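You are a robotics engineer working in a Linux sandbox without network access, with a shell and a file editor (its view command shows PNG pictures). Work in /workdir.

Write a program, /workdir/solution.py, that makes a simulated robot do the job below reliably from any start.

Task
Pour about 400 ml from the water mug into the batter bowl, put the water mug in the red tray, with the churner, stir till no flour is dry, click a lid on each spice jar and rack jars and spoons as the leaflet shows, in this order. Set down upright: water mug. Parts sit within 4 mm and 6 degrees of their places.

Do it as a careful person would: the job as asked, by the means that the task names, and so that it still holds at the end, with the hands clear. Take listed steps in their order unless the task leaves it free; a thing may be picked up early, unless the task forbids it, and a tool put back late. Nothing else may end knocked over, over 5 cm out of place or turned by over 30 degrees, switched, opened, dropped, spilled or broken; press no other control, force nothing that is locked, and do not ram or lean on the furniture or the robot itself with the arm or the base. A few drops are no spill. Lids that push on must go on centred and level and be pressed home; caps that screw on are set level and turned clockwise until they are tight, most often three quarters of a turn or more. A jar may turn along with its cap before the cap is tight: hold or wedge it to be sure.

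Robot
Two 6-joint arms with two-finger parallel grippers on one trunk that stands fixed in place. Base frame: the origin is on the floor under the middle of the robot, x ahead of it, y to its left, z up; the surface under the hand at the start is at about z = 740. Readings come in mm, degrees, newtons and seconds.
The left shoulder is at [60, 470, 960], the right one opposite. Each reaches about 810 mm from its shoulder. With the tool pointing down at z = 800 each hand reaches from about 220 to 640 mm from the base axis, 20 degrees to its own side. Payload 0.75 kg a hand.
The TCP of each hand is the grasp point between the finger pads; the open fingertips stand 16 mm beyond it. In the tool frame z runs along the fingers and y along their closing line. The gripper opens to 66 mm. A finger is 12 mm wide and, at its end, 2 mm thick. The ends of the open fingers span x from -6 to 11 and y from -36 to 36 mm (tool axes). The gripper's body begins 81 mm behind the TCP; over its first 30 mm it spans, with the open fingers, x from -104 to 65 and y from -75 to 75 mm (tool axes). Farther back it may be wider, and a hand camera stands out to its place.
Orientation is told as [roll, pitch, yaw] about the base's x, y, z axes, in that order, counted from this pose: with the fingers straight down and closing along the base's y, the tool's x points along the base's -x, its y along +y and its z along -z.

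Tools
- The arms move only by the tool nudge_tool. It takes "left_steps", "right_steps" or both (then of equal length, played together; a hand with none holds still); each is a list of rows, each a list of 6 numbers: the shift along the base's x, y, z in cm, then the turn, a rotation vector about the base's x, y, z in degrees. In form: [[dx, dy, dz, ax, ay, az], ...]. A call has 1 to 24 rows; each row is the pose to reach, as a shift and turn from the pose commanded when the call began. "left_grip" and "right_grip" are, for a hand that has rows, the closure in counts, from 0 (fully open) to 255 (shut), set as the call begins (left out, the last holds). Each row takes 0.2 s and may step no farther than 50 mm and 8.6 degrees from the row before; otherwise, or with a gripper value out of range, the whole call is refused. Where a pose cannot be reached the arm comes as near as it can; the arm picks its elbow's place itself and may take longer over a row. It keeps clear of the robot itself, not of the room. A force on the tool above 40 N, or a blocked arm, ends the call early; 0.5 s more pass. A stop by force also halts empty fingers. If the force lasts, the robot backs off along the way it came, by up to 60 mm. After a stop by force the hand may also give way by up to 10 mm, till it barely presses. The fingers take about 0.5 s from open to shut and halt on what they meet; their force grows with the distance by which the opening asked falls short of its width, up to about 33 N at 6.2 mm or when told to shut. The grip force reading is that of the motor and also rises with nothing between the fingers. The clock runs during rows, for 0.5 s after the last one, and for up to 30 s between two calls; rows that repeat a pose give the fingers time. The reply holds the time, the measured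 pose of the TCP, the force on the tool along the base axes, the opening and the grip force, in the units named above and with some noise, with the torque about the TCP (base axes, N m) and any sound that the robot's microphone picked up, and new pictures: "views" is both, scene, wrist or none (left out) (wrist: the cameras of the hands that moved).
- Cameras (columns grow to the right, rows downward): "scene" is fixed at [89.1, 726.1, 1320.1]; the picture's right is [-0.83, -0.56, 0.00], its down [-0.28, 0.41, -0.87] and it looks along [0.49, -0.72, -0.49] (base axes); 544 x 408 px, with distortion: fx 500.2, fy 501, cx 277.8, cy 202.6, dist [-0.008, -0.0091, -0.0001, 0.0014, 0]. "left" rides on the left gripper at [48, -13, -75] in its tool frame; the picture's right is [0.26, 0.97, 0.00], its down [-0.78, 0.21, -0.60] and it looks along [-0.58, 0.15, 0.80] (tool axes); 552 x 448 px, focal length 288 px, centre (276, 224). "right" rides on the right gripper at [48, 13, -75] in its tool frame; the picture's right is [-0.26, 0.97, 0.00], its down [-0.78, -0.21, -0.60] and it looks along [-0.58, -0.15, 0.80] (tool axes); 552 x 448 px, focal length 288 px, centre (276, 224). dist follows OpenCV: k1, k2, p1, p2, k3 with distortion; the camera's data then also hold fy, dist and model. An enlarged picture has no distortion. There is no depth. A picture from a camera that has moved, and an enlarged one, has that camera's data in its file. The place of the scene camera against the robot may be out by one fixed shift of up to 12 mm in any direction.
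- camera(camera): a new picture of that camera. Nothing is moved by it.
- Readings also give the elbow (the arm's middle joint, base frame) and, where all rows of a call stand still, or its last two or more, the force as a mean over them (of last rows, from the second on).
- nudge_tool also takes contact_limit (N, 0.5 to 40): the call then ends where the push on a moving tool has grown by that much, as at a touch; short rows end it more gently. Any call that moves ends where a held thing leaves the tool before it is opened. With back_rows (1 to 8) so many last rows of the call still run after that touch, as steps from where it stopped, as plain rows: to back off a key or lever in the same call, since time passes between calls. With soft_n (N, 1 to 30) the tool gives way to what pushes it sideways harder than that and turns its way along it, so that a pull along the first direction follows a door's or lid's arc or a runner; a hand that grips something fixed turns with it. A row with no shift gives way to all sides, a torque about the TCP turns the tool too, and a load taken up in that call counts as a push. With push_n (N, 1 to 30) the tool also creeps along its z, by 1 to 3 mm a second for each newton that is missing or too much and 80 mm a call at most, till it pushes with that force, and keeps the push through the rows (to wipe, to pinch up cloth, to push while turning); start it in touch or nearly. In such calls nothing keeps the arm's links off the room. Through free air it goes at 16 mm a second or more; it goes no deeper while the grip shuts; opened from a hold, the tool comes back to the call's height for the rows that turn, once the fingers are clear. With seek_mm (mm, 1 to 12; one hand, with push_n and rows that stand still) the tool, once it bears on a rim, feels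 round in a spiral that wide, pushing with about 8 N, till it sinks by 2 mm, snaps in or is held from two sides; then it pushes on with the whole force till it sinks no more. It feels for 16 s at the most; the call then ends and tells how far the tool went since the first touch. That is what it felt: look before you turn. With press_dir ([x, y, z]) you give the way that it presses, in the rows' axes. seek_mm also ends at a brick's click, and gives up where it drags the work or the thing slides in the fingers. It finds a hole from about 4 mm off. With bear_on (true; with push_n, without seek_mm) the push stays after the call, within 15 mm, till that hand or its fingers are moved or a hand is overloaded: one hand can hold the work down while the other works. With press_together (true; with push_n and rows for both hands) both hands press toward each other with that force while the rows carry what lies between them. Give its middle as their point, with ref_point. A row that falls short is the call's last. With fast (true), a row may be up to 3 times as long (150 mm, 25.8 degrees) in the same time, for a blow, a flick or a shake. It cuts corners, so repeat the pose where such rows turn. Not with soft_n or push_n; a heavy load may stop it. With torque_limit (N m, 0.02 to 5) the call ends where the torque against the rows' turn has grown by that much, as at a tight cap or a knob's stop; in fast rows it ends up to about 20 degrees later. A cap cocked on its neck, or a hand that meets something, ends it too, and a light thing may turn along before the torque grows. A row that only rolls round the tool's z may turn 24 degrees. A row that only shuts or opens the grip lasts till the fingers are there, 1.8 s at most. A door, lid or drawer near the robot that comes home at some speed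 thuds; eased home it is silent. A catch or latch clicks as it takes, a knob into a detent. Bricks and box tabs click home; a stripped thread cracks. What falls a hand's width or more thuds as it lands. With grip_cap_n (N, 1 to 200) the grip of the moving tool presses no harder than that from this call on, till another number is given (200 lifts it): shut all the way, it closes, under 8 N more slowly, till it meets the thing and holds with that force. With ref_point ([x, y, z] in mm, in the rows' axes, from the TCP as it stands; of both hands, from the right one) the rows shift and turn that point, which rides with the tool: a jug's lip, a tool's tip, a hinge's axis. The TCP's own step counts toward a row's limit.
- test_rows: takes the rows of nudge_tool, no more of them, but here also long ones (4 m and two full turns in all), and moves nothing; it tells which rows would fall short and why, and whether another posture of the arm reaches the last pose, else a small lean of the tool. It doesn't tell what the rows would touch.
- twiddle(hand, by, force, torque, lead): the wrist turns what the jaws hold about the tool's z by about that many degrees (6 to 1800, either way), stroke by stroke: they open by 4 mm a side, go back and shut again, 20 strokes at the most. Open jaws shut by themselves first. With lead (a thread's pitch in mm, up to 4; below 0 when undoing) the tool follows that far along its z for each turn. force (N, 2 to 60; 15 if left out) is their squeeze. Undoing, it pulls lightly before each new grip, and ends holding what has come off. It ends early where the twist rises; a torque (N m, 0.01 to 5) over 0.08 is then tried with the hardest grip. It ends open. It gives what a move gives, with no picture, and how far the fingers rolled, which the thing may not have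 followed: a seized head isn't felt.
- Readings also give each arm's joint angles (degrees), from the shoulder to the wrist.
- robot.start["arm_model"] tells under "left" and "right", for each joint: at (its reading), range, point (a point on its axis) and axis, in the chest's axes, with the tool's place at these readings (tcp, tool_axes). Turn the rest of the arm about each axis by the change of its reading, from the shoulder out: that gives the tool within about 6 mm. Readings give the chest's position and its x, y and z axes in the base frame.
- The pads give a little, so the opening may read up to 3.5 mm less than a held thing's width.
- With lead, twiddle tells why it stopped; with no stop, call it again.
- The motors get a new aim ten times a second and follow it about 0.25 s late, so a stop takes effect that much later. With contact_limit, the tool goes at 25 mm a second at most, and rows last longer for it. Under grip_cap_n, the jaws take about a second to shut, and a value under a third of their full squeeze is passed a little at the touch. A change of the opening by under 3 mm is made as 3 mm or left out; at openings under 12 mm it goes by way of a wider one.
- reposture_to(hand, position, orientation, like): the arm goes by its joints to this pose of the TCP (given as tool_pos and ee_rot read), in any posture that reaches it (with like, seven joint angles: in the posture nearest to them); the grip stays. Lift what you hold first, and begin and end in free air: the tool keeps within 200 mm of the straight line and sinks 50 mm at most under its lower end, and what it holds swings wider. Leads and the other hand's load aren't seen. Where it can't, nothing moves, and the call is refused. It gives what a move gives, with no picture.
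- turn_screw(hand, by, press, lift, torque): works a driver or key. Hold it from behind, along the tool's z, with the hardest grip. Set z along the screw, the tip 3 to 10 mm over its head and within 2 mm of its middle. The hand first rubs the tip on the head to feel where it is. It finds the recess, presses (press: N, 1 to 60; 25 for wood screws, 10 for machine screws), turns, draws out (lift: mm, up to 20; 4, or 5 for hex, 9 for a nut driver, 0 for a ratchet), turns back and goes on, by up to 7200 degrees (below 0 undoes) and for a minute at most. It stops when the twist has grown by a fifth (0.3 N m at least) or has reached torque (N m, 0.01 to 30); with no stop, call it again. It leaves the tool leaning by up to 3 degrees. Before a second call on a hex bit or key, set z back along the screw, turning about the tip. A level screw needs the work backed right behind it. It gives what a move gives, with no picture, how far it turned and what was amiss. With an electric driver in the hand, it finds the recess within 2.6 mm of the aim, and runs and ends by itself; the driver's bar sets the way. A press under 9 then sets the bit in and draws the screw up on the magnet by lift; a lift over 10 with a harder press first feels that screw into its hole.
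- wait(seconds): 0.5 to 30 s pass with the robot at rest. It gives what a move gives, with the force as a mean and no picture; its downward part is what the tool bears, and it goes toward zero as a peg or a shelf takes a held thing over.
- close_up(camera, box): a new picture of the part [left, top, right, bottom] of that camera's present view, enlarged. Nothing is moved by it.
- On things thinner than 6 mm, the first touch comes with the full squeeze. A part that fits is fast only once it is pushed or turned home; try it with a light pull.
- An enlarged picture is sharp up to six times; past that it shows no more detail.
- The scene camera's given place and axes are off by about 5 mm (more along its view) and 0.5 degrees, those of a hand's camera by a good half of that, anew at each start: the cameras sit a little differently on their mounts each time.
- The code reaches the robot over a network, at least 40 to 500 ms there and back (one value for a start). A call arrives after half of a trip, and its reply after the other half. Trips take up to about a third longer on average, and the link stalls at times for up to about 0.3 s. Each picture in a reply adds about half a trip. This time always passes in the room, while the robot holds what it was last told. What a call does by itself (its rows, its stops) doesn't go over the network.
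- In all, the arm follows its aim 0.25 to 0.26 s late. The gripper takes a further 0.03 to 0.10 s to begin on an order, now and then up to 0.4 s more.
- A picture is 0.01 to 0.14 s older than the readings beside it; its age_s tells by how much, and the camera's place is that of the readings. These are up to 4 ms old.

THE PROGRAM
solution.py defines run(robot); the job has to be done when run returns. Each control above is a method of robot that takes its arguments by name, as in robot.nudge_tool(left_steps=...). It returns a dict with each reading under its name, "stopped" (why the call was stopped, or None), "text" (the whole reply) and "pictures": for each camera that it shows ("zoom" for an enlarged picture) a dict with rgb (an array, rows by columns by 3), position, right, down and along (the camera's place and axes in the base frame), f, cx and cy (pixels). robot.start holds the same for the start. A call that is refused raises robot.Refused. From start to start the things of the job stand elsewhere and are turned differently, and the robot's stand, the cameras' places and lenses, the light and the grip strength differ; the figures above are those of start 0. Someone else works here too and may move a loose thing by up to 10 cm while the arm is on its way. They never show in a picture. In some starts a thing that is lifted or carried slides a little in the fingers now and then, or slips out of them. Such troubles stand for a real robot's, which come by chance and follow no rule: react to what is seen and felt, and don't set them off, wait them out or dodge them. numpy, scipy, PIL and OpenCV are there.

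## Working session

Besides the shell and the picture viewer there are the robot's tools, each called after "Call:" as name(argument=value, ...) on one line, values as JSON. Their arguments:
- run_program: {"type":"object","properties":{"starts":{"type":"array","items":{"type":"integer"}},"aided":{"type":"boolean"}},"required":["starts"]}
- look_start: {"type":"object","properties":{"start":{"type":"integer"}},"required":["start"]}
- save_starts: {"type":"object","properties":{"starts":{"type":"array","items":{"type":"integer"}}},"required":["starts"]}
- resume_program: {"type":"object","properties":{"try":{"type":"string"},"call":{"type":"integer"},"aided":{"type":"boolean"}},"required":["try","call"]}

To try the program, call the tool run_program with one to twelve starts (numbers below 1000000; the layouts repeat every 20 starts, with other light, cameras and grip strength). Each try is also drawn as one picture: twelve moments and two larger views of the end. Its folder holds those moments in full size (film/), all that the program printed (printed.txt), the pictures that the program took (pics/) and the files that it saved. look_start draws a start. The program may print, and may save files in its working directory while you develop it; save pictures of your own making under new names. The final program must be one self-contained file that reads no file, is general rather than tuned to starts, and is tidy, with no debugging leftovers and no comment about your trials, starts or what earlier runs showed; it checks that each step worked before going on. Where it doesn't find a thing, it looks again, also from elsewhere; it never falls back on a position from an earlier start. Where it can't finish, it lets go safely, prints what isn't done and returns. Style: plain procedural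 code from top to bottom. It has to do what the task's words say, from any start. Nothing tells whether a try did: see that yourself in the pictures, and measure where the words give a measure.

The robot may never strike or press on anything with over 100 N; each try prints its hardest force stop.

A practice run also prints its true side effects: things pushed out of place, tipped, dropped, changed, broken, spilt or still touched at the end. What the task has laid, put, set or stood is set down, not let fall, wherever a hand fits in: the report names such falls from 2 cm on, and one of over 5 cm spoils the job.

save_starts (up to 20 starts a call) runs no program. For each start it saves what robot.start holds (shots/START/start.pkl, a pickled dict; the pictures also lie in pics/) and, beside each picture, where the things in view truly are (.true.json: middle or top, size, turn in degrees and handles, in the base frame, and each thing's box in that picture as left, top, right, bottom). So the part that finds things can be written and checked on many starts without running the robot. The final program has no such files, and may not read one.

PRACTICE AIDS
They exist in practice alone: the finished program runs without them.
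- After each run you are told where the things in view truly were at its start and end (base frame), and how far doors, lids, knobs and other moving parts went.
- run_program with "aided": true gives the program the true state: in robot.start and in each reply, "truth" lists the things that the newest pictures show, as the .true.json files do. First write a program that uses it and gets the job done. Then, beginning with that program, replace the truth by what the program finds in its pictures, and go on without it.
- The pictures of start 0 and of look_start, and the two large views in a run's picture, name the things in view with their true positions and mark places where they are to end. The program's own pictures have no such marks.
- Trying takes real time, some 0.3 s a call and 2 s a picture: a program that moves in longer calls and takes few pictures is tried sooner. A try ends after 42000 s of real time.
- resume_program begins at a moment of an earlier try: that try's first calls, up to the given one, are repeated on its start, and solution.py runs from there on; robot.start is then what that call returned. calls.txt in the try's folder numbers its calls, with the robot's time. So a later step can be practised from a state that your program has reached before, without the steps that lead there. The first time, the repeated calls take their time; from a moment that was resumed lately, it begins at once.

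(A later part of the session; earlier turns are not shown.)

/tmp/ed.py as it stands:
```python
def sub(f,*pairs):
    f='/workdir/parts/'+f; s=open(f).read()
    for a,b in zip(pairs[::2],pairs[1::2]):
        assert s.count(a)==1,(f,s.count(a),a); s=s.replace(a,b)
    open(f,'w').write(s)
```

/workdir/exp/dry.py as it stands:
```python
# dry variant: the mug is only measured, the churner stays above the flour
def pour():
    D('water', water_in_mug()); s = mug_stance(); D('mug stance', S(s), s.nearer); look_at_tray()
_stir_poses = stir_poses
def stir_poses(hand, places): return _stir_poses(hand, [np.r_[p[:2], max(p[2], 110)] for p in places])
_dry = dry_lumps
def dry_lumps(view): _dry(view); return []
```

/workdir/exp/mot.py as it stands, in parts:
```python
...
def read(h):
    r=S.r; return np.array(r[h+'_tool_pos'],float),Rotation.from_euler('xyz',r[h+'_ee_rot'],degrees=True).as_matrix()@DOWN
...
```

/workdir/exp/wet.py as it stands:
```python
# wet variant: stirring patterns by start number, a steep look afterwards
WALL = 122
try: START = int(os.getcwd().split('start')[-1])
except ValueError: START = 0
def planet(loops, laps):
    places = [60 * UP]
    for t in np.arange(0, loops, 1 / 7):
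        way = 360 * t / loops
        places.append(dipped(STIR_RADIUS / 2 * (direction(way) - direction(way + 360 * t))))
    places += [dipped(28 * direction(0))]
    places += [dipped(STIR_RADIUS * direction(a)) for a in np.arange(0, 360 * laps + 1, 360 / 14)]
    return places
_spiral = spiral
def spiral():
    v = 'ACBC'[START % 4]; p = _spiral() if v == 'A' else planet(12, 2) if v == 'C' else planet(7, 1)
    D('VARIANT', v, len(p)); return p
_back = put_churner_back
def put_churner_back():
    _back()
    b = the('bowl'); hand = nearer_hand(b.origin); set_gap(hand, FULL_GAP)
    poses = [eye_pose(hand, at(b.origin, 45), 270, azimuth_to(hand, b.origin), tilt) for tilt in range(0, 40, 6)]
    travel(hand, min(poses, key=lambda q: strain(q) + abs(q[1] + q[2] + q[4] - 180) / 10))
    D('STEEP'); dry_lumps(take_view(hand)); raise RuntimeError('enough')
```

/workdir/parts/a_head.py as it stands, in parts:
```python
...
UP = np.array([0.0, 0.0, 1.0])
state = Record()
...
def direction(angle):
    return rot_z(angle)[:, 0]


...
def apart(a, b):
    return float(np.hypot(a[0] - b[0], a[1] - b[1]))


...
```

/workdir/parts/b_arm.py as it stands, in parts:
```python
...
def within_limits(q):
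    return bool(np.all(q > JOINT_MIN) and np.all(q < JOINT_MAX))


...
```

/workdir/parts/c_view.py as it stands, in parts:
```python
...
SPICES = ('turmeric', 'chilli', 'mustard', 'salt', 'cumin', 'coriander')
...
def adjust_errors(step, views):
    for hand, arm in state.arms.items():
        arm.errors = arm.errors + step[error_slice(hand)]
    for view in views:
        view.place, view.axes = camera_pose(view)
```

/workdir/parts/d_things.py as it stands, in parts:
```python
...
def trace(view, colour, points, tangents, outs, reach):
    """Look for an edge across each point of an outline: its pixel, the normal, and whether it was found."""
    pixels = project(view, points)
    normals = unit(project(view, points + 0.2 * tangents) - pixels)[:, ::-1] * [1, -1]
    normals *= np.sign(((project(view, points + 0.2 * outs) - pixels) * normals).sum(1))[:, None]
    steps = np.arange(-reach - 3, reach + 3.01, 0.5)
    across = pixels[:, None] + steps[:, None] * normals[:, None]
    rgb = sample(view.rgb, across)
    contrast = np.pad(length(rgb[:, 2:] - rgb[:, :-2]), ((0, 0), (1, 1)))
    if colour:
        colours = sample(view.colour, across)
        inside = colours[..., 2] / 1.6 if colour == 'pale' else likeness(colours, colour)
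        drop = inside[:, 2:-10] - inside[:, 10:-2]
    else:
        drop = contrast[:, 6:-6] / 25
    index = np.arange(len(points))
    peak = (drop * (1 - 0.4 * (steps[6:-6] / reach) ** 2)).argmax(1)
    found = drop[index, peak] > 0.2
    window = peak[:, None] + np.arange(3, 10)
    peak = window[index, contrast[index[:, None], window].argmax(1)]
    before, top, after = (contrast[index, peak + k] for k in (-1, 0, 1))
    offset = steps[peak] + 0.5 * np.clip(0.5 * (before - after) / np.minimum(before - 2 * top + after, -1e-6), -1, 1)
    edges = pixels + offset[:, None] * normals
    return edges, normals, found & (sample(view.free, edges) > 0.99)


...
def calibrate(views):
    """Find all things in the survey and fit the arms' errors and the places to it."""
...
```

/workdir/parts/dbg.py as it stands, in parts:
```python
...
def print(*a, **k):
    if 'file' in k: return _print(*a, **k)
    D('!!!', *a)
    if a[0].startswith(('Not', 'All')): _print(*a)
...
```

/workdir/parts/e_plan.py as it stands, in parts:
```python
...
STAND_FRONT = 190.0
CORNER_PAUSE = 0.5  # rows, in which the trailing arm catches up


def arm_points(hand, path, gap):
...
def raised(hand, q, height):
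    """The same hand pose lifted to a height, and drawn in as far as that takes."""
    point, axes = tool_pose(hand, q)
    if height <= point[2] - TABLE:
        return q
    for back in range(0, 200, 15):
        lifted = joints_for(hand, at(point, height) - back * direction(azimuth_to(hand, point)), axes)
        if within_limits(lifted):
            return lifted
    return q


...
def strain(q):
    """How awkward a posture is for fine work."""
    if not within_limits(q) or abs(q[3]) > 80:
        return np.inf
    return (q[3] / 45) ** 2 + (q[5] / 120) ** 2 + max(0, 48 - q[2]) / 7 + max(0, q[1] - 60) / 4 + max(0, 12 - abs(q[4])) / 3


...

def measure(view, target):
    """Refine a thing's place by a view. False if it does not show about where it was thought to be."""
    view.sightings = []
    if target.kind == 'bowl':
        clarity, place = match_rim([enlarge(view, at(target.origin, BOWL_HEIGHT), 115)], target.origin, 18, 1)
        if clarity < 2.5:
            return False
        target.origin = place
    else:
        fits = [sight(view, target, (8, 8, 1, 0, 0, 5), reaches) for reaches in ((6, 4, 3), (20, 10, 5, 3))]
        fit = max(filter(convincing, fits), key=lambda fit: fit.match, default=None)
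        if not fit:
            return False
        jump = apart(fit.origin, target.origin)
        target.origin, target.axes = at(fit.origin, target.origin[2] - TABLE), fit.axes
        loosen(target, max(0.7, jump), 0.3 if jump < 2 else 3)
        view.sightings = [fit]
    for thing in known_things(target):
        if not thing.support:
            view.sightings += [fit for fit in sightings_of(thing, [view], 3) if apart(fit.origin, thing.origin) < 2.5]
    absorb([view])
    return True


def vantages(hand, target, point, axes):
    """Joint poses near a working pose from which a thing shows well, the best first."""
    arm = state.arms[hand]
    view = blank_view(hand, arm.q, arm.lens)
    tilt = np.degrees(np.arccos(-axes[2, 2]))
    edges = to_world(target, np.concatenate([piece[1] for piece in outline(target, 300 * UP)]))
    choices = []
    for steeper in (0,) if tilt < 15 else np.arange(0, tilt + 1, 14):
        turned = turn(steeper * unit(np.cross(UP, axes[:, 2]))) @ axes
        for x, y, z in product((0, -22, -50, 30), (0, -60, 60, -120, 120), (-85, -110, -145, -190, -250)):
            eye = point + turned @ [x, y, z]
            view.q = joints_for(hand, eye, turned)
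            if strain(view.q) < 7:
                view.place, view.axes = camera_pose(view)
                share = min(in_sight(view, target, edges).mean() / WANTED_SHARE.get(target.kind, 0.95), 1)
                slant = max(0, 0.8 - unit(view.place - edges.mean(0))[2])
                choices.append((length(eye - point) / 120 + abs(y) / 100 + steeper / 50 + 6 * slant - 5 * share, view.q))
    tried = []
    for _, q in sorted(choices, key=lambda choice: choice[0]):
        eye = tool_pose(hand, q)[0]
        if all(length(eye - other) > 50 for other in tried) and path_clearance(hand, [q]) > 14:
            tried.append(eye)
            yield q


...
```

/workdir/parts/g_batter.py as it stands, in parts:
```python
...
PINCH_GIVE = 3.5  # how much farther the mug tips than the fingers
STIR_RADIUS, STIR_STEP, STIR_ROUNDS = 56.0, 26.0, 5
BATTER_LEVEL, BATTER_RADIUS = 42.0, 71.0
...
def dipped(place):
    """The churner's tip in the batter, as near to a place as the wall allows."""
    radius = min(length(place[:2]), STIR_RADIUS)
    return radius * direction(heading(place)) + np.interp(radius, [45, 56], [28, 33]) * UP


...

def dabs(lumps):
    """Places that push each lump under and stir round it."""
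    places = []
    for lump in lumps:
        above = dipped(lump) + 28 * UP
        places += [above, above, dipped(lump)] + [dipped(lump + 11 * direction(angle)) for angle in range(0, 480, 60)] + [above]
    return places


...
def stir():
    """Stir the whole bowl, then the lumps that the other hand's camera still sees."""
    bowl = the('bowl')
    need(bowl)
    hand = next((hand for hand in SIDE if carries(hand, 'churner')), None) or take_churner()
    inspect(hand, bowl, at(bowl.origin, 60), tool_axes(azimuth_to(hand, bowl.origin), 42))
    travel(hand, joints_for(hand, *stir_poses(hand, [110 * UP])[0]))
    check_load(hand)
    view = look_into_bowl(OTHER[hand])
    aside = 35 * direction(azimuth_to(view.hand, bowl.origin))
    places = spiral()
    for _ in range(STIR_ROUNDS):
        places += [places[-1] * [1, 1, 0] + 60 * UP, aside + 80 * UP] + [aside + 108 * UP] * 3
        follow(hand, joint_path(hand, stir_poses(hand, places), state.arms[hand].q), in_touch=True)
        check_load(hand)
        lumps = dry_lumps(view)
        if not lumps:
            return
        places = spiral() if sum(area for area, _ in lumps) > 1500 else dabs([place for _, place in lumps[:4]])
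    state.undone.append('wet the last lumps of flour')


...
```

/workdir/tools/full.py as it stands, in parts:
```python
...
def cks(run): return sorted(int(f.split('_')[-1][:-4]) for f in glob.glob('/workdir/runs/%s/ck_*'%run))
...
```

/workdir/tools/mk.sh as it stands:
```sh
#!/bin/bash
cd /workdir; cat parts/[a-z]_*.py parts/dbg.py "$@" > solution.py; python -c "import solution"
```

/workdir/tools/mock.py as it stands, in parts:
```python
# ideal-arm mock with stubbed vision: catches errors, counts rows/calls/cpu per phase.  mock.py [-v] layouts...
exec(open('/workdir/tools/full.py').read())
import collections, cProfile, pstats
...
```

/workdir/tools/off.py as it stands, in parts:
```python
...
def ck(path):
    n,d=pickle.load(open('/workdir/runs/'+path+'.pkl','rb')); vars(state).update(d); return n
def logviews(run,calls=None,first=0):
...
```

```bash
cd /workdir; cat > /tmp/ed1.py <<'E'
exec(open('/workdir/tools/ed.py').read())
sub('d_things.py',
"        drop = inside[:, 2:-10]", "        if colour in SPICES:\n            inside /= np.clip(inside.max(1, keepdims=True), 0.25, 1)  # shade in the jar dulls its colour\n        drop = inside[:, 2:-10]")
sub('e_plan.py',
"""        fit = max(filter(convincing, fits), key=lambda fit: fit.match, default=None)
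""",
"""        fits = list(filter(convincing, fits)) or [fit for fit in fits if as_expected(fit)]
        fit = max(fits, key=lambda fit: fit.match, default=None)
""",
"""def measure(view, target):""",
"""def as_expected(fit):
    \"\"\"The glass doubles the edge of a spice, so less of it need match if the jar is just where it should be.\"\"\"
    return fit is not None and fit.thing.kind == 'jar' and fit.shown * fit.match > 0.4 and apart(fit.origin, fit.thing.origin) < 5


def measure(view, target):""",
"CORNER_PAUSE = 0.5  # rows, in which the trailing arm catches up\n",
"CORNER_PAUSE = 0.5  # rows, in which the trailing arm catches up\nBENT_ELBOW = 31.0  # with a straighter arm the joints' friction reads as a large force\n",
"        if within_limits(lifted):\n", "        if within_limits(lifted) and lifted[2] > min(BENT_ELBOW, q[2]):\n",
"            if strain(view.q) < 7:\n", "            if strain(view.q) < 7 and view.q[2] > BENT_ELBOW:\n")
s=open('/workdir/parts/g_batter.py').read(); a=s.index('def spiral'); b=s.index('def dabs')
s=s[:a]+'''def loops():
    """Places on loops between the middle of the bowl and its wall, all round it, and then along the wall."""
    places = [STIR_RADIUS / 2 * (direction(way) - direction(way + STIR_LOOPS * way)) for way in np.arange(0, 360, 360 / STIR_LOOPS / 7)]
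    places += [STIR_RADIUS / 2 * direction(0)] + [STIR_RADIUS * direction(way) for way in np.linspace(0, 360, 15)]
    return [60 * UP] + [dipped(place) for place in places]


'''+s[b:]
open('/workdir/parts/g_batter.py','w').write(s)
sub('g_batter.py',
"STIR_RADIUS, STIR_STEP, STIR_ROUNDS = 56.0, 26.0, 5", "STIR_RADIUS, STIR_LOOPS, STIR_ROUNDS = 56.0, 7, 9",
"aside = 35 * direction", "aside = 46 * direction",
"    places = spiral()\n", "    places = loops()\n",
"places = spiral() if sum(area for area, _ in lumps) > 1500 else dabs([place for _, place in lumps[:4]])",
"places = loops() if len(lumps) > 3 or sum(area for area, _ in lumps) > 200 else dabs([place for _, place in lumps])")
E
python /tmp/ed1.py; python - <<'E'
exec(open('/workdir/tools/full.py').read())
src=open('/workdir/exp/wet.py').read(); exec(src[src.index('def planet'):src.index('_spiral =')])
print(abs(np.array(planet(7,1))-np.array(loops())).max(), len(loops()))
E
cat > /tmp/ev2.py <<'E'
exec(open('/workdir/tools/full.py').read())
for run in sys.argv[1:]:
    n=ck(run+'/ck_%d'%cks(run)[1]); state.lidded=None; old=[(t.kind,t.name,t.origin) for t in state.things]
    V=list(logviews(run,range(1,n+1)).values())
    for a in state.arms.values(): a.errors=np.zeros(17)
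    adjust_errors(np.zeros(34),V); calibrate(V)
    print(run,[t.name for t in state.things if t.status!='known'],'max shift %.1f'%max(min(apart(t.origin,o) for k,nm,o in old if (nm==t.name or k==t.kind!='jar')) for t in state.things),flush=True)
E
python /tmp/ev2.py 029_start128 030_start151 & python /tmp/ev2.py 030_start156 030_start148; wait; tools/log.sh 030_start158 147 152 200; ls runs/030_start158/film | tail -2
```

```text
4.050093593832571e-13 66
029_start128 [] max shift 411.8
030_start156 [] max shift 3.7
030_start148 [] max shift 0.7
030_start151 [] max shift 2.5
[147] lumps [] sim 367.2 wall 105.5
[147] ===== put the churner back sim 367.2 cpu 44.4 wall 105.5
[147] PUT churner l tilt8 sw-47 c0.1 r506
[151] ~~~~~~^^^^^^^^^^^^^^^^^^^^^^^^^^^^^^^^^^^^^^^^^^^^^^^^^^^^^^^^^^^^
[151] END sim 379.6 cpu 44.9
10_324s.png
11_380s.png
```

View /workdir/runs/030_start158/film.png

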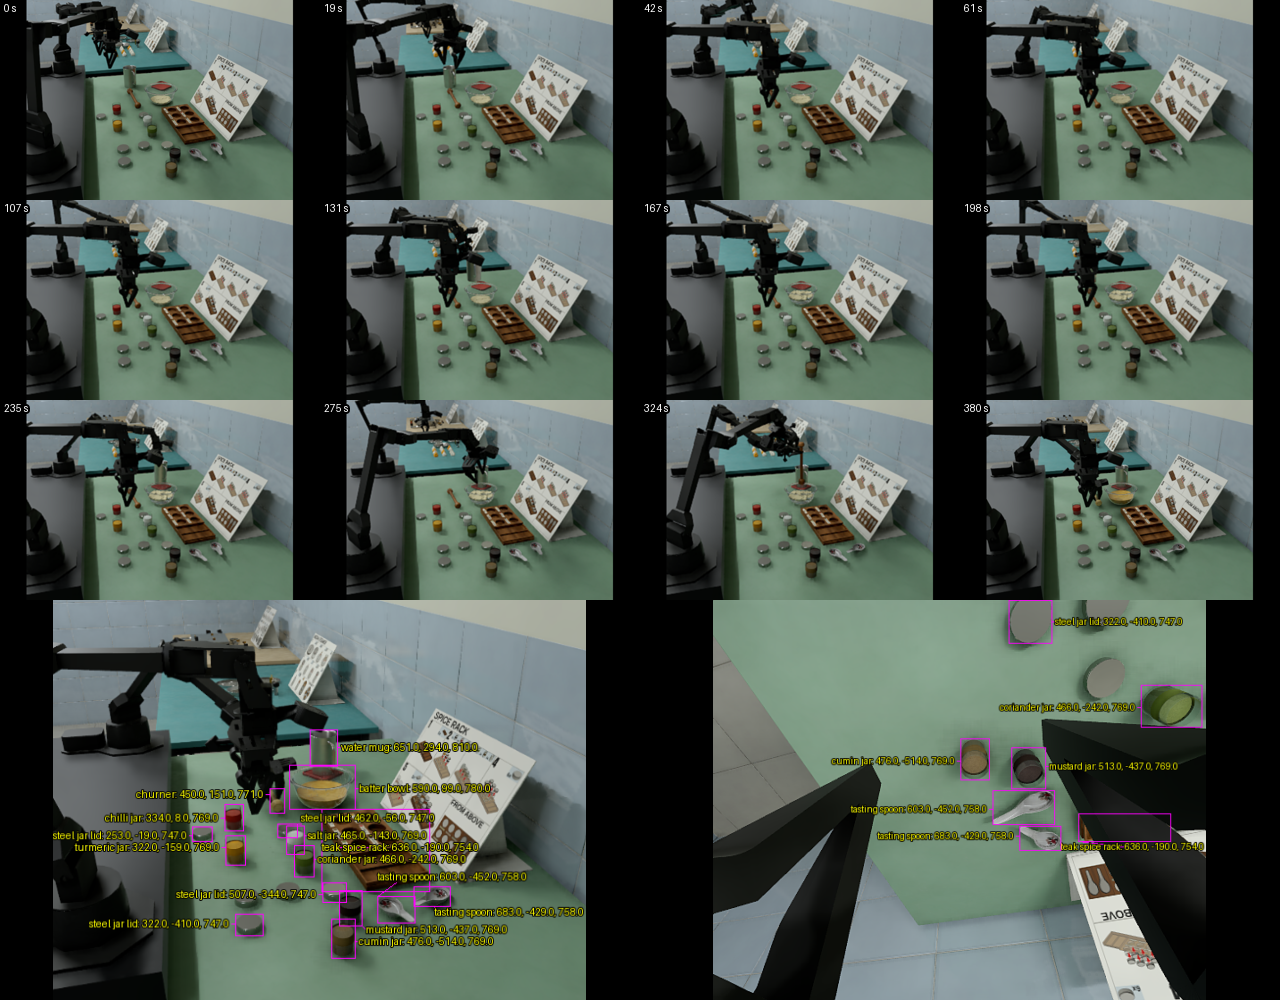

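```bash
cd /workdir; python tools/mock.py 8 11 | cut -c1-250; tools/mk.sh exp/dry.py
```

```text
8 muggl muggl lid6r PUSHrk musdr X X chiil X X || chur:l0sw-44c0.1r455 X X X X X X !!All done. n15  [239. 127. 642.   3.]
11 muggl muggl lid3r lid4l spo2r musdr PUSHrk PUSHs1 corrr chiil || chur:l0sw-61c0.2r395 X X X X !!All done. n15  [232. 125. 629.   2.]
```

Call:
run_program(starts=[148,151,156,161,165,166,169,170,174,177,178,179], aided=true)

```text
start 148: the program ran to its end; ended at 577 s after 274 calls; force stops 0; side effects: none; picture: runs/031_start148/film.png
truly, at the start (base frame, mm): water mug middle [506.0, 306.0, 805.0], turned -77.0 degrees; batter bowl middle [578.0, 101.0, 780.0], turned -93.0 degrees; mug tray top [721.0, 303.0, 745.0], turned -82.0 degrees; churner middle [401.0, 161.0, 756.0], turned 2.0 degrees; teak spice rack middle [642.0, -174.0, 754.0], turned -91.0 degrees; turmeric jar middle [454.0, -194.0, 769.0], turned -19.0 degrees; chilli jar middle [340.0, 178.0, 769.0], turned -170.0 degrees; mustard jar middle [764.0, -499.0, 769.0], turned 57.0 degrees; salt jar middle [314.0, 67.0, 769.0], turned -67.0 degrees; cumin jar middle [334.0, -221.0, 769.0], turned 47.0 degrees; coriander jar middle [420.0, -115.0, 769.0], turned -136.0 degrees; tasting spoon middle [593.0, -433.0, 758.0], turned 147.0 degrees; tasting spoon middle [489.0, -489.0, 758.0], turned 95.0 degrees; steel jar lid middle [512.0, -111.0, 747.0], turned -56.0 degrees; steel jar lid middle [332.0, -63.0, 747.0], turned -64.0 degrees; steel jar lid middle [249.0, -77.0, 747.0], turned 59.0 degrees
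truly, at the end (base frame, mm): water mug middle [506.0, 306.0, 805.0], turned -77.0 degrees; batter bowl middle [578.0, 101.0, 780.0], turned -93.0 degrees; churner middle [400.0, 160.0, 756.0], turned 1.0 degrees; teak spice rack middle [631.0, -180.0, 754.0], turned -91.0 degrees; turmeric jar middle [673.0, -62.0, 783.0], turned -27.0 degrees; chilli jar middle [672.0, -126.0, 783.0], turned 137.0 degrees; mustard jar middle [671.0, -190.0, 783.0], turned 101.0 degrees; salt jar middle [606.0, -60.0, 783.0], turned -95.0 degrees; cumin jar middle [604.0, -125.0, 783.0], turned 45.0 degrees; coriander jar middle [603.0, -188.0, 783.0], turned -144.0 degrees; tasting spoon middle [628.0, -307.0, 772.0], turned 178.0 degrees; tasting spoon middle [629.0, -255.0, 772.0], turned 178.0 degrees; steel jar lid middle [603.0, -188.0, 808.0], turned -56.0 degrees; steel jar lid middle [606.0, -60.0, 808.0], turned -86.0 degrees; steel jar lid middle [672.0, -126.0, 808.0], turned 47.0 degrees; steel jar lid middle [673.0, -62.0, 808.0], turned -10.0 degrees
All done.

start 151: the program ran to its end; ended at 748 s after 305 calls; force stops 0; side effects: none; picture: runs/031_start151/film.png
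truly, at the start (base frame, mm): water mug middle [495.0, 392.0, 805.0], turned 120.0 degrees; batter bowl middle [614.0, 202.0, 780.0], turned -87.0 degrees; mug tray top [639.0, 379.0, 745.0], turned -88.0 degrees; churner middle [397.0, 266.0, 756.0], turned -3.0 degrees; teak spice rack middle [630.0, -90.0, 754.0], turned -90.0 degrees; turmeric jar middle [473.0, -75.0, 769.0], turned -62.0 degrees; chilli jar middle [474.0, 115.0, 769.0], turned 167.0 degrees; mustard jar middle [655.0, -290.0, 769.0], turned -102.0 degrees; salt jar middle [354.0, -73.0, 769.0], turned 115.0 degrees; cumin jar middle [512.0, -447.0, 769.0], turned 155.0 degrees; coriander jar middle [387.0, 72.0, 769.0], turned 81.0 degrees; tasting spoon middle [725.0, -437.0, 758.0], turned -13.0 degrees; tasting spoon middle [585.0, -331.0, 758.0], turned -88.0 degrees; steel jar lid middle [323.0, 285.0, 747.0], turned -25.0 degrees; steel jar lid middle [438.0, -2.0, 747.0], turned -108.0 degrees; steel jar lid middle [337.0, -158.0, 747.0], turned 128.0 degrees
truly, at the end (base frame, mm): water mug middle [495.0, 392.0, 805.0], turned 120.0 degrees; batter bowl middle [614.0, 202.0, 780.0], turned -87.0 degrees; mug tray top [639.0, 379.0, 745.0], turned -88.0 degrees; churner middle [401.0, 267.0, 756.0], turned -3.0 degrees; teak spice rack middle [599.0, -112.0, 754.0], turned -83.0 degrees; turmeric jar middle [624.0, 12.0, 783.0], turned -60.0 degrees; chilli jar middle [632.0, -52.0, 783.0], turned 74.0 degrees; mustard jar middle [640.0, -116.0, 783.0], turned -85.0 degrees; salt jar middle [557.0, 3.0, 783.0], turned 103.0 degrees; cumin jar middle [565.0, -60.0, 783.0], turned -156.0 degrees; coriander jar middle [573.0, -124.0, 783.0], turned 74.0 degrees; tasting spoon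 middle [617.0, -239.0, 772.0], turned -169.0 degrees; tasting spoon middle [610.0, -185.0, 772.0], turned -174.0 degrees; steel jar lid middle [557.0, 3.0, 808.0], turned -35.0 degrees; steel jar lid middle [632.0, -52.0, 808.0], turned 152.0 degrees; steel jar lid middle [624.0, 12.0, 808.0], turned 120.0 degrees
All done.

start 156: the program ran to its end; ended at 525 s after 229 calls; force stops 0; side effects: none; picture: runs/031_start156/film.png
truly, at the start (base frame, mm): water mug middle [492.0, 319.0, 805.0], turned 8.0 degrees; batter bowl middle [569.0, 17.0, 780.0], turned -89.0 degrees; mug tray top [719.0, 194.0, 745.0], turned -84.0 degrees; churner middle [372.0, 91.0, 756.0], turned 11.0 degrees; teak spice rack middle [638.0, -289.0, 754.0], turned -97.0 degrees; turmeric jar middle [243.0, -156.0, 769.0], turned 6.0 degrees; chilli jar middle [494.0, -131.0, 769.0], turned -106.0 degrees; mustard jar middle [503.0, -365.0, 769.0], turned 97.0 degrees; salt jar middle [481.0, -202.0, 769.0], turned -16.0 degrees; cumin jar middle [307.0, -498.0, 769.0], turned 83.0 degrees; coriander jar middle [370.0, -257.0, 769.0], turned 43.0 degrees; tasting spoon middle [653.0, -544.0, 758.0], turned -101.0 degrees; tasting spoon middle [546.0, -570.0, 758.0], turned -55.0 degrees; steel jar lid middle [462.0, -298.0, 747.0], turned 180.0 degrees; steel jar lid middle [498.0, -445.0, 747.0], turned -53.0 degrees; steel jar lid middle [315.0, -123.0, 747.0], turned -12.0 degrees
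truly, at the end (base frame, mm): water mug middle [492.0, 319.0, 805.0], turned 8.0 degrees; batter bowl middle [569.0, 17.0, 780.0], turned -89.0 degrees; mug tray top [719.0, 194.0, 745.0], turned -84.0 degrees; churner middle [372.0, 90.0, 756.0], turned 12.0 degrees; teak spice rack middle [638.0, -289.0, 754.0], turned -97.0 degrees; chilli jar middle [685.0, -239.0, 783.0], turned -115.0 degrees; mustard jar middle [677.0, -302.0, 783.0], turned 117.0 degrees; salt jar middle [625.0, -168.0, 783.0], turned -20.0 degrees; cumin jar middle [617.0, -231.0, 783.0], turned 120.0 degrees; coriander jar middle [609.0, -294.0, 783.0], turned 55.0 degrees; tasting spoon middle [621.0, -415.0, 772.0], turned 171.0 degrees; tasting spoon middle [627.0, -362.0, 772.0], turned 173.0 degrees; steel jar lid middle [625.0, -168.0, 808.0], turned -143.0 degrees; steel jar lid middle [677.0, -302.0, 808.0], turned -52.0 degrees; steel jar lid middle [692.0, -176.0, 808.0], turned -55.0 degrees; steel jar lid middle [609.0, -294.0, 808.0], turned -106.0 degrees
All done.

start 161: the program ran to its end; ended at 528 s after 235 calls; force stops 0; side effects: none; picture: runs/031_start161/film.png
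truly, at the start (base frame, mm): water mug middle [452.0, 331.0, 805.0], turned -158.0 degrees; batter bowl middle [584.0, 63.0, 780.0], turned -93.0 degrees; mug tray top [622.0, 250.0, 745.0], turned -107.0 degrees; churner middle [450.0, 113.0, 756.0], turned 2.0 degrees; teak spice rack middle [629.0, -243.0, 754.0], turned -91.0 degrees; turmeric jar middle [485.0, -251.0, 769.0], turned 86.0 degrees; chilli jar middle [295.0, 39.0, 769.0], turned 12.0 degrees; mustard jar middle [509.0, -318.0, 769.0], turned 88.0 degrees; salt jar middle [402.0, -280.0, 769.0], turned 46.0 degrees; cumin jar middle [661.0, -519.0, 769.0], turned 92.0 degrees; coriander jar middle [280.0, -264.0, 769.0], turned -162.0 degrees; tasting spoon middle [422.0, -583.0, 758.0], turned 151.0 degrees; tasting spoon middle [570.0, -506.0, 758.0], turned -96.0 degrees; steel jar lid middle [317.0, -43.0, 747.0], turned 149.0 degrees; steel jar lid middle [463.0, -87.0, 747.0], turned 103.0 degrees; steel jar lid middle [490.0, -165.0, 747.0], turned 172.0 degrees
truly, at the end (base frame, mm): water mug middle [452.0, 331.0, 805.0], turned -158.0 degrees; batter bowl middle [584.0, 63.0, 780.0], turned -93.0 degrees; mug tray top [622.0, 250.0, 745.0], turned -107.0 degrees; churner middle [454.0, 114.0, 756.0], turned 3.0 degrees; teak spice rack middle [629.0, -243.0, 754.0], turned -91.0 degrees; turmeric jar middle [671.0, -124.0, 783.0], turned 55.0 degrees; chilli jar middle [670.0, -188.0, 783.0], turned -21.0 degrees; mustard jar middle [670.0, -252.0, 783.0], turned 106.0 degrees; salt jar middle [603.0, -123.0, 783.0], turned 59.0 degrees; cumin jar middle [602.0, -188.0, 783.0], turned 144.0 degrees; coriander jar middle [601.0, -252.0, 783.0], turned -162.0 degrees; tasting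 spoon middle [628.0, -317.0, 772.0], turned 179.0 degrees; tasting spoon middle [628.0, -370.0, 772.0], turned 178.0 degrees; steel jar lid middle [670.0, -188.0, 808.0], turned 121.0 degrees; steel jar lid middle [602.0, -188.0, 808.0], turned 101.0 degrees; steel jar lid middle [670.0, -252.0, 808.0], turned 177.0 degrees
All done.

start 165: the program ran to its end; ended at 494 s after 243 calls; force stops 0; side effects: none; picture: runs/031_start165/film.png
truly, at the start (base frame, mm): water mug middle [495.0, 242.0, 805.0], turned 120.0 degrees; batter bowl middle [606.0, 53.0, 780.0], turned -94.0 degrees; mug tray top [710.0, 269.0, 745.0], turned -73.0 degrees; churner middle [365.0, 122.0, 756.0], turned 10.0 degrees; teak spice rack middle [643.0, -245.0, 754.0], turned -95.0 degrees; turmeric jar middle [600.0, -589.0, 769.0], turned -16.0 degrees; chilli jar middle [284.0, -298.0, 769.0], turned -68.0 degrees; mustard jar middle [603.0, -459.0, 769.0], turned -147.0 degrees; salt jar middle [512.0, -202.0, 769.0], turned 125.0 degrees; cumin jar middle [418.0, -146.0, 769.0], turned 14.0 degrees; coriander jar middle [500.0, -359.0, 769.0], turned 64.0 degrees; tasting spoon middle [691.0, -562.0, 758.0], turned -100.0 degrees; tasting spoon middle [501.0, -629.0, 758.0], turned -134.0 degrees; steel jar lid middle [299.0, -66.0, 747.0], turned -103.0 degrees; steel jar lid middle [382.0, -309.0, 747.0], turned -5.0 degrees; steel jar lid middle [436.0, -219.0, 747.0], turned -102.0 degrees
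truly, at the end (base frame, mm): water mug middle [495.0, 242.0, 805.0], turned 120.0 degrees; batter bowl middle [606.0, 53.0, 780.0], turned -94.0 degrees; churner middle [365.0, 122.0, 756.0], turned 10.0 degrees; teak spice rack middle [643.0, -245.0, 754.0], turned -95.0 degrees; turmeric jar middle [693.0, -129.0, 783.0], turned 25.0 degrees; chilli jar middle [688.0, -193.0, 783.0], turned -74.0 degrees; mustard jar middle [683.0, -256.0, 783.0], turned -115.0 degrees; salt jar middle [626.0, -123.0, 783.0], turned 126.0 degrees; cumin jar middle [621.0, -188.0, 783.0], turned 5.0 degrees; coriander jar middle [615.0, -251.0, 783.0], turned 86.0 degrees; tasting spoon middle [632.0, -372.0, 772.0], turned 176.0 degrees; tasting spoon middle [637.0, -320.0, 772.0], turned 175.0 degrees; steel jar lid middle [688.0, -193.0, 808.0], turned -131.0 degrees; steel jar lid middle [626.0, -123.0, 808.0], turned 0.0 degrees; steel jar lid middle [621.0, -188.0, 808.0], turned -132.0 degrees; steel jar lid middle [683.0, -256.0, 808.0], turned -109.0 degrees
All done.

start 166: the program ran to its end; ended at 681 s after 311 calls; force stops 0; side effects: none; picture: runs/031_start166/film.png
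truly, at the start (base frame, mm): water mug middle [466.0, 435.0, 805.0], turned 74.0 degrees; batter bowl middle [673.0, 148.0, 780.0], turned -83.0 degrees; mug tray top [680.0, 334.0, 745.0], turned -84.0 degrees; churner middle [441.0, 163.0, 756.0], turned 3.0 degrees; teak spice rack middle [669.0, -143.0, 754.0], turned -90.0 degrees; turmeric jar middle [297.0, -296.0, 769.0], turned -66.0 degrees; chilli jar middle [346.0, 114.0, 769.0], turned -40.0 degrees; mustard jar middle [550.0, -386.0, 769.0], turned 149.0 degrees; salt jar middle [524.0, -157.0, 769.0], turned -151.0 degrees; cumin jar middle [314.0, -117.0, 769.0], turned -115.0 degrees; coriander jar middle [521.0, 67.0, 769.0], turned 93.0 degrees; tasting spoon middle [742.0, -396.0, 758.0], turned -70.0 degrees; tasting spoon middle [640.0, -406.0, 758.0], turned -96.0 degrees; steel jar lid middle [537.0, -299.0, 747.0], turned -26.0 degrees; steel jar lid middle [362.0, -32.0, 747.0], turned 98.0 degrees; steel jar lid middle [461.0, -44.0, 747.0], turned 43.0 degrees
truly, at the end (base frame, mm): water mug middle [466.0, 435.0, 805.0], turned 74.0 degrees; batter bowl middle [673.0, 148.0, 780.0], turned -83.0 degrees; mug tray top [680.0, 334.0, 745.0], turned -84.0 degrees; churner middle [439.0, 162.0, 756.0], turned 4.0 degrees; teak spice rack middle [633.0, -161.0, 754.0], turned -81.0 degrees; turmeric jar middle [653.0, -37.0, 783.0], turned -67.0 degrees; chilli jar middle [664.0, -100.0, 783.0], turned -38.0 degrees; salt jar middle [586.0, -48.0, 783.0], turned -139.0 degrees; cumin jar middle [596.0, -111.0, 783.0], turned -122.0 degrees; tasting spoon middle [654.0, -290.0, 772.0], turned -173.0 degrees; tasting spoon middle [645.0, -235.0, 772.0], turned -169.0 degrees; steel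 jar lid middle [653.0, -37.0, 808.0], turned 3.0 degrees; steel jar lid middle [596.0, -111.0, 808.0], turned 44.0 degrees; steel jar lid middle [586.0, -48.0, 808.0], turned -102.0 degrees
All done.

start 169: the program ran to its end; ended at 604 s after 286 calls; force stops 0; side effects: none; picture: runs/031_start169/film.png
truly, at the start (base frame, mm): water mug middle [494.0, 290.0, 805.0], turned 113.0 degrees; batter bowl middle [582.0, 108.0, 780.0], turned -90.0 degrees; mug tray top [723.0, 315.0, 745.0], turned -95.0 degrees; churner middle [398.0, 190.0, 756.0], turned -2.0 degrees; teak spice rack middle [634.0, -180.0, 754.0], turned -88.0 degrees; turmeric jar middle [260.0, -265.0, 769.0], turned -128.0 degrees; chilli jar middle [517.0, -42.0, 769.0], turned -82.0 degrees; mustard jar middle [367.0, -490.0, 769.0], turned 174.0 degrees; salt jar middle [505.0, -230.0, 769.0], turned 99.0 degrees; cumin jar middle [458.0, -298.0, 769.0], turned 88.0 degrees; coriander jar middle [324.0, -10.0, 769.0], turned -67.0 degrees; tasting spoon middle [739.0, -470.0, 758.0], turned -132.0 degrees; tasting spoon middle [588.0, -436.0, 758.0], turned -77.0 degrees; steel jar lid middle [411.0, -128.0, 747.0], turned 83.0 degrees; steel jar lid middle [507.0, -119.0, 747.0], turned -99.0 degrees; steel jar lid middle [374.0, -358.0, 747.0], turned 52.0 degrees
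truly, at the end (base frame, mm): water mug middle [494.0, 290.0, 805.0], turned 113.0 degrees; batter bowl middle [582.0, 108.0, 780.0], turned -90.0 degrees; churner middle [403.0, 189.0, 756.0], turned 0.0 degrees; teak spice rack middle [627.0, -184.0, 754.0], turned -88.0 degrees; turmeric jar middle [663.0, -64.0, 783.0], turned -155.0 degrees; chilli jar middle [666.0, -128.0, 783.0], turned -93.0 degrees; mustard jar middle [667.0, -191.0, 783.0], turned -142.0 degrees; salt jar middle [595.0, -66.0, 783.0], turned 104.0 degrees; cumin jar middle [597.0, -130.0, 783.0], turned 110.0 degrees; coriander jar middle [599.0, -194.0, 783.0], turned -91.0 degrees; tasting spoon middle [631.0, -312.0, 772.0], turned -174.0 degrees; tasting spoon middle [627.0, -259.0, 772.0], turned -178.0 degrees; steel jar lid middle [666.0, -128.0, 808.0], turned 80.0 degrees; steel jar lid middle [595.0, -66.0, 808.0], turned -106.0 degrees; steel jar lid middle [667.0, -191.0, 808.0], turned 73.0 degrees; steel jar lid middle [599.0, -194.0, 808.0], turned 46.0 degrees
All done.

start 170: the program ran to its end; ended at 538 s after 276 calls; force stops 0; side effects: none; picture: runs/031_start170/film.png
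truly, at the start (base frame, mm): water mug middle [495.0, 242.0, 805.0], turned 120.0 degrees; batter bowl middle [547.0, 51.0, 780.0], turned -91.0 degrees; churner middle [367.0, 121.0, 756.0], turned 11.0 degrees; teak spice rack middle [616.0, -234.0, 754.0], turned -88.0 degrees; turmeric jar middle [405.0, -138.0, 769.0], turned 169.0 degrees; chilli jar middle [488.0, -91.0, 769.0], turned -84.0 degrees; mustard jar middle [219.0, -168.0, 769.0], turned 129.0 degrees; salt jar middle [493.0, -228.0, 769.0], turned 15.0 degrees; cumin jar middle [481.0, -357.0, 769.0], turned -136.0 degrees; coriander jar middle [284.0, 62.0, 769.0], turned 112.0 degrees; tasting spoon middle [690.0, -558.0, 758.0], turned -150.0 degrees; tasting spoon middle [538.0, -491.0, 758.0], turned 133.0 degrees; steel jar lid middle [418.0, -215.0, 747.0], turned 103.0 degrees; steel jar lid middle [315.0, -87.0, 747.0], turned 173.0 degrees; steel jar lid middle [317.0, -265.0, 747.0], turned 30.0 degrees; steel jar lid middle [400.0, -381.0, 747.0], turned -52.0 degrees
truly, at the end (base frame, mm): water mug middle [495.0, 242.0, 805.0], turned 120.0 degrees; batter bowl middle [547.0, 51.0, 780.0], turned -91.0 degrees; churner middle [371.0, 119.0, 756.0], turned 11.0 degrees; teak spice rack middle [616.0, -234.0, 754.0], turned -88.0 degrees; turmeric jar middle [653.0, -114.0, 783.0], turned 158.0 degrees; chilli jar middle [655.0, -178.0, 783.0], turned -85.0 degrees; mustard jar middle [657.0, -242.0, 783.0], turned 42.0 degrees; salt jar middle [585.0, -116.0, 783.0], turned 12.0 degrees; cumin jar middle [587.0, -180.0, 783.0], turned -97.0 degrees; coriander jar middle [589.0, -244.0, 783.0], turned 101.0 degrees; tasting spoon middle [619.0, -361.0, 772.0], turned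 -178.0 degrees; tasting spoon middle [619.0, -307.0, 772.0], turned -175.0 degrees; steel jar lid middle [655.0, -178.0, 808.0], turned -172.0 degrees; steel jar lid middle [589.0, -244.0, 808.0], turned 177.0 degrees; steel jar lid middle [653.0, -114.0, 808.0], turned 21.0 degrees; steel jar lid middle [657.0, -242.0, 808.0], turned -3.0 degrees
All done.

start 174: the program ran to its end; ended at 577 s after 274 calls; force stops 0; side effects: none; picture: runs/031_start174/film.png
truly, at the start (base frame, mm): water mug middle [495.0, 292.0, 805.0], turned 120.0 degrees; batter bowl middle [641.0, 82.0, 780.0], turned -89.0 degrees; mug tray top [715.0, 315.0, 745.0], turned -82.0 degrees; churner middle [386.0, 156.0, 756.0], turned 0.0 degrees; teak spice rack middle [625.0, -192.0, 754.0], turned -89.0 degrees; turmeric jar middle [431.0, -213.0, 769.0], turned 51.0 degrees; chilli jar middle [468.0, 97.0, 769.0], turned 66.0 degrees; mustard jar middle [479.0, -330.0, 769.0], turned 9.0 degrees; salt jar middle [231.0, -175.0, 769.0], turned 119.0 degrees; cumin jar middle [486.0, -495.0, 769.0], turned 8.0 degrees; coriander jar middle [489.0, -19.0, 769.0], turned -174.0 degrees; tasting spoon middle [708.0, -482.0, 758.0], turned 111.0 degrees; tasting spoon middle [590.0, -447.0, 758.0], turned -88.0 degrees; steel jar lid middle [452.0, -112.0, 747.0], turned 9.0 degrees; steel jar lid middle [302.0, -93.0, 747.0], turned 132.0 degrees; steel jar lid middle [414.0, -37.0, 747.0], turned -30.0 degrees
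truly, at the end (base frame, mm): water mug middle [495.0, 292.0, 805.0], turned 120.0 degrees; batter bowl middle [641.0, 82.0, 780.0], turned -89.0 degrees; mug tray top [715.0, 315.0, 745.0], turned -82.0 degrees; churner middle [387.0, 157.0, 756.0], turned 1.0 degrees; teak spice rack middle [625.0, -192.0, 754.0], turned -89.0 degrees; chilli jar middle [665.0, -137.0, 783.0], turned 56.0 degrees; mustard jar middle [666.0, -200.0, 783.0], turned 30.0 degrees; salt jar middle [596.0, -73.0, 783.0], turned 31.0 degrees; cumin jar middle [597.0, -137.0, 783.0], turned 51.0 degrees; coriander jar middle [598.0, -201.0, 783.0], turned -176.0 degrees; tasting spoon middle [630.0, -320.0, 772.0], turned -179.0 degrees; tasting spoon middle [624.0, -268.0, 772.0], turned 180.0 degrees; steel jar lid middle [665.0, -137.0, 808.0], turned 3.0 degrees; steel jar lid middle [598.0, -201.0, 808.0], turned 118.0 degrees; steel jar lid middle [665.0, -73.0, 808.0], turned -48.0 degrees; steel jar lid middle [597.0, -137.0, 808.0], turned -120.0 degrees
All done.

start 177: the program ran to its end; ended at 634 s after 292 calls; force stops 0; side effects: none; picture: runs/031_start177/film.png
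truly, at the start (base frame, mm): water mug middle [442.0, 376.0, 805.0], turned -138.0 degrees; batter bowl middle [582.0, 102.0, 780.0], turned -92.0 degrees; mug tray top [675.0, 296.0, 745.0], turned -75.0 degrees; churner middle [440.0, 143.0, 756.0], turned -1.0 degrees; teak spice rack middle [615.0, -174.0, 754.0], turned -92.0 degrees; turmeric jar middle [450.0, -532.0, 769.0], turned 0.0 degrees; chilli jar middle [346.0, 101.0, 769.0], turned -161.0 degrees; mustard jar middle [426.0, -453.0, 769.0], turned 153.0 degrees; salt jar middle [408.0, -115.0, 769.0], turned 93.0 degrees; cumin jar middle [745.0, -353.0, 769.0], turned 118.0 degrees; coriander jar middle [490.0, -49.0, 769.0], turned 71.0 degrees; tasting spoon middle [720.0, -440.0, 758.0], turned -4.0 degrees; tasting spoon middle [334.0, -155.0, 758.0], turned 86.0 degrees; steel jar lid middle [525.0, 257.0, 747.0], turned -87.0 degrees; steel jar lid middle [242.0, -176.0, 747.0], turned -78.0 degrees; steel jar lid middle [469.0, -227.0, 747.0], turned -65.0 degrees
truly, at the end (base frame, mm): water mug middle [442.0, 376.0, 805.0], turned -138.0 degrees; batter bowl middle [582.0, 102.0, 780.0], turned -92.0 degrees; mug tray top [675.0, 296.0, 745.0], turned -75.0 degrees; churner middle [442.0, 144.0, 756.0], turned 0.0 degrees; teak spice rack middle [615.0, -174.0, 754.0], turned -92.0 degrees; turmeric jar middle [659.0, -56.0, 783.0], turned 26.0 degrees; chilli jar middle [657.0, -120.0, 783.0], turned 168.0 degrees; mustard jar middle [655.0, -185.0, 783.0], turned -169.0 degrees; salt jar middle [591.0, -54.0, 783.0], turned 88.0 degrees; cumin jar middle [589.0, -118.0, 783.0], turned 166.0 degrees; coriander jar middle [587.0, -182.0, 783.0], turned 68.0 degrees; tasting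 spoon middle [612.0, -302.0, 772.0], turned 177.0 degrees; tasting spoon middle [613.0, -249.0, 772.0], turned 178.0 degrees; steel jar lid middle [657.0, -120.0, 808.0], turned -154.0 degrees; steel jar lid middle [587.0, -182.0, 808.0], turned -80.0 degrees; steel jar lid middle [591.0, -54.0, 808.0], turned -63.0 degrees
All done.

start 178: the program ran to its end; ended at 599 s after 346 calls; force stops 0; side effects: none; picture: runs/031_start178/film.png
truly, at the start (base frame, mm): water mug middle [459.0, 351.0, 805.0], turned -76.0 degrees; batter bowl middle [590.0, 99.0, 780.0], turned -82.0 degrees; mug tray top [648.0, 315.0, 745.0], turned -55.0 degrees; churner middle [443.0, 151.0, 756.0], turned 3.0 degrees; teak spice rack middle [643.0, -186.0, 754.0], turned -86.0 degrees; turmeric jar middle [322.0, -159.0, 769.0], turned -46.0 degrees; chilli jar middle [334.0, 8.0, 769.0], turned 25.0 degrees; mustard jar middle [513.0, -437.0, 769.0], turned -99.0 degrees; salt jar middle [465.0, -143.0, 769.0], turned -157.0 degrees; cumin jar middle [476.0, -514.0, 769.0], turned -149.0 degrees; coriander jar middle [466.0, -242.0, 769.0], turned -177.0 degrees; tasting spoon middle [692.0, -431.0, 758.0], turned -103.0 degrees; tasting spoon middle [603.0, -452.0, 758.0], turned -84.0 degrees; steel jar lid middle [462.0, -56.0, 747.0], turned -151.0 degrees; steel jar lid middle [253.0, -19.0, 747.0], turned 178.0 degrees; steel jar lid middle [507.0, -344.0, 747.0], turned 99.0 degrees
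truly, at the end (base frame, mm): water mug middle [459.0, 351.0, 805.0], turned -76.0 degrees; batter bowl middle [590.0, 99.0, 780.0], turned -82.0 degrees; churner middle [445.0, 149.0, 756.0], turned 4.0 degrees; teak spice rack middle [635.0, -190.0, 754.0], turned -87.0 degrees; turmeric jar middle [668.0, -69.0, 783.0], turned -68.0 degrees; chilli jar middle [672.0, -133.0, 783.0], turned -10.0 degrees; mustard jar middle [676.0, -197.0, 783.0], turned -83.0 degrees; salt jar middle [601.0, -73.0, 783.0], turned -160.0 degrees; cumin jar middle [605.0, -137.0, 783.0], turned -94.0 degrees; coriander jar middle [608.0, -201.0, 783.0], turned -161.0 degrees; tasting spoon middle [643.0, -317.0, 772.0], turned -175.0 degrees; tasting spoon middle [641.0, -265.0, 772.0], turned -176.0 degrees; steel jar lid middle [601.0, -73.0, 808.0], turned -155.0 degrees; steel jar lid middle [672.0, -133.0, 808.0], turned 130.0 degrees; steel jar lid middle [676.0, -197.0, 808.0], turned 102.0 degrees; steel jar lid middle [605.0, -137.0, 808.0], turned 135.0 degrees
All done.

start 179: the program ran to its end; ended at 586 s after 254 calls; force stops 0; side effects: none; picture: runs/031_start179/film.png
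truly, at the start (base frame, mm): water mug middle [545.0, 292.0, 805.0], turned 120.0 degrees; batter bowl middle [585.0, 101.0, 780.0], turned -4.0 degrees; churner middle [427.0, 183.0, 756.0], turned -2.0 degrees; teak spice rack middle [694.0, -182.0, 754.0], turned -84.0 degrees; turmeric jar middle [335.0, -322.0, 769.0], turned 71.0 degrees; chilli jar middle [327.0, -139.0, 769.0], turned -7.0 degrees; mustard jar middle [351.0, -502.0, 769.0], turned 96.0 degrees; salt jar middle [568.0, -203.0, 769.0], turned -87.0 degrees; cumin jar middle [550.0, -324.0, 769.0], turned -163.0 degrees; coriander jar middle [356.0, 180.0, 769.0], turned 80.0 degrees; tasting spoon middle [511.0, -536.0, 758.0], turned -85.0 degrees; tasting spoon middle [621.0, -473.0, 758.0], turned -85.0 degrees; steel jar lid middle [313.0, -15.0, 747.0], turned 164.0 degrees; steel jar lid middle [473.0, -100.0, 747.0], turned -75.0 degrees; steel jar lid middle [397.0, -146.0, 747.0], turned -94.0 degrees; steel jar lid middle [449.0, -381.0, 747.0], turned 37.0 degrees
truly, at the end (base frame, mm): water mug middle [545.0, 292.0, 805.0], turned 120.0 degrees; batter bowl middle [585.0, 101.0, 780.0], turned -4.0 degrees; churner middle [428.0, 184.0, 756.0], turned 0.0 degrees; teak spice rack middle [618.0, -147.0, 754.0], turned -84.0 degrees; turmeric jar middle [646.0, -25.0, 783.0], turned 73.0 degrees; chilli jar middle [653.0, -88.0, 783.0], turned -16.0 degrees; mustard jar middle [660.0, -152.0, 783.0], turned 146.0 degrees; salt jar middle [579.0, -32.0, 783.0], turned -74.0 degrees; cumin jar middle [585.0, -95.0, 783.0], turned -137.0 degrees; coriander jar middle [592.0, -159.0, 783.0], turned 64.0 degrees; tasting spoon middle [627.0, -222.0, 772.0], turned -174.0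 degrees; tasting spoon middle [631.0, -274.0, 772.0], turned -174.0 degrees; steel jar lid middle [660.0, -152.0, 808.0], turned 146.0 degrees; steel jar lid middle [592.0, -159.0, 808.0], turned -71.0 degrees; steel jar lid middle [653.0, -88.0, 808.0], turned -82.0 degrees; steel jar lid middle [646.0, -25.0, 808.0], turned 52.0 degrees
All done.
```

```bash
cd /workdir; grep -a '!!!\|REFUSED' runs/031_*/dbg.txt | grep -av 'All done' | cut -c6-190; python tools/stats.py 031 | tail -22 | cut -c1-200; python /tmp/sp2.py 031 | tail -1
```

```text
031_start148/dbg.txt:[178] REFUSED reposture_to it found no way there; nothing moved
031_start151/dbg.txt:[161] !!! While trying to close the turmeric jar: the turmeric is not where it was.
031_start156/dbg.txt:[145] REFUSED reposture_to it found no way there; nothing moved
031_start161/dbg.txt:[110] !!! While trying to close the salt jar: the salt is not where it was.
031_start166/dbg.txt:[259] !!! While trying to rack spoon 1: spoon 1 is off the middle of its slot.
031_start169/dbg.txt:[155] REFUSED reposture_to it found no way there; nothing moved
031_start169/dbg.txt:[230] !!! While trying to rack spoon 1: the fingers do not hold the spoon 1.
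031_start169/dbg.txt:[233] !!! While trying to rack spoon 1: the spoon 1 is not where it was.
031_start169/dbg.txt:[266] !!! While trying to rack spoon 2: spoon 2 is off the middle of its slot.
031_start170/dbg.txt:[236] !!! While trying to rack spoon 2: the fingers do not hold the spoon 2.
031_start177/dbg.txt:[138] !!! While trying to close the salt jar: the salt is not where it was.
031_start178/dbg.txt:[158] REFUSED reposture_to it found no way there; nothing moved
031_start178/dbg.txt:[193] !!! While trying to rack the turmeric jar: the rack is not where it was.
031_start178/dbg.txt:[217] REFUSED reposture_to it found no way there; nothing moved
031_start178/dbg.txt:[331] !!! While trying to rack spoon 1: spoon 1 is off the middle of its slot.
031_start179/dbg.txt:[50] !!! While trying to draw the rack near: the rack is not where it was.
031_start179/dbg.txt:[164] REFUSED reposture_to it found no way there; nothing moved
148 | +S +S +S +bS +S +S | + + ---+ + -+ + | t0 203  stir 44 back 18 close 107 rack 144 spoon 55 away 3 = 372 tr 0 [274] !!! All done.
151 | +S +S +S +S +S +S | + + + ---+ + + | t0 325  stir 49 back 18 close 146 rack 143 spoon 61 away 3 = 422 tr 1 [305] !!! All done.
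156 | +S -+S +S +S +S +bS | + + + + + + | t0 173  stir 46 back 16 close 112 rack 113 spoon 59 away 2 = 351 tr 0 [229] !!! All done.
161 | +S --+S +S +S +S +S | + + + + -+ + | t0 148  stir 49 back 16 close 144 rack 112 spoon 55 away 3 = 380 tr 1 [235] !!! All done.
165 | +S +S +S +bS +S +S | + + --+ + + + | t0 161  stir 46 back 14 close 102 rack 116 spoon 50 away 2 = 332 tr 0 [243] !!! All done.
166 | +S +S +S +S +b +S | + + + + -+ + | t0 217  stir 45 back 17 close 101 rack 138 spoon 158 away 3 = 463 tr 1 [311] !!! All done.
169 | +S +S +bS +S +S +S | -+ + + + + + | t0 186  stir 48 back 17 close 104 rack 130 spoon 113 away 3 = 417 tr 3 [286] !!! All done.
170 | +bS +bS +S +bS +bS +S | ----+ + --+ + + + | t0 126  stir 41 back 15 close 144 rack 132 spoon 75 away 3 = 411 tr 1 [276] !!! All done.
174 | +S +S +S +S +S +bS | + -+ --+ -+ + + | t0 182  stir 47 back 16 close 110 rack 143 spoon 72 away 3 = 394 tr 0 [274] !!! All done.
177 | +bS +S +bS +S +bS +S | -+ + + + -+ -+ | t0 223  stir 52 back 16 close 155 rack 129 spoon 53 away 3 = 410 tr 1 [292] !!! All done.
178 | +bS +bS +bS +bS +S +bS | ---------+ + --+ + + -+ | t0 139  stir 47 back 15 close 121 rack 197 spoon 75 away 2 = 459 tr 2 [346] !!! All done.
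179 | +S +S +S +S +S +S | + + + + + + | t0 228  stir 43 back 16 close 106 rack 131 spoon 56 away 3 = 357 tr 1 [254] !!! All done.
031 27 [ 0.1  0.1 -0.1 -0.2  0.2  0.6] [0.9 0.8 1.  1.5 1.1 1.7] [ 0.3 -0.1 -0.2 -0.3  0.   0.4]
```

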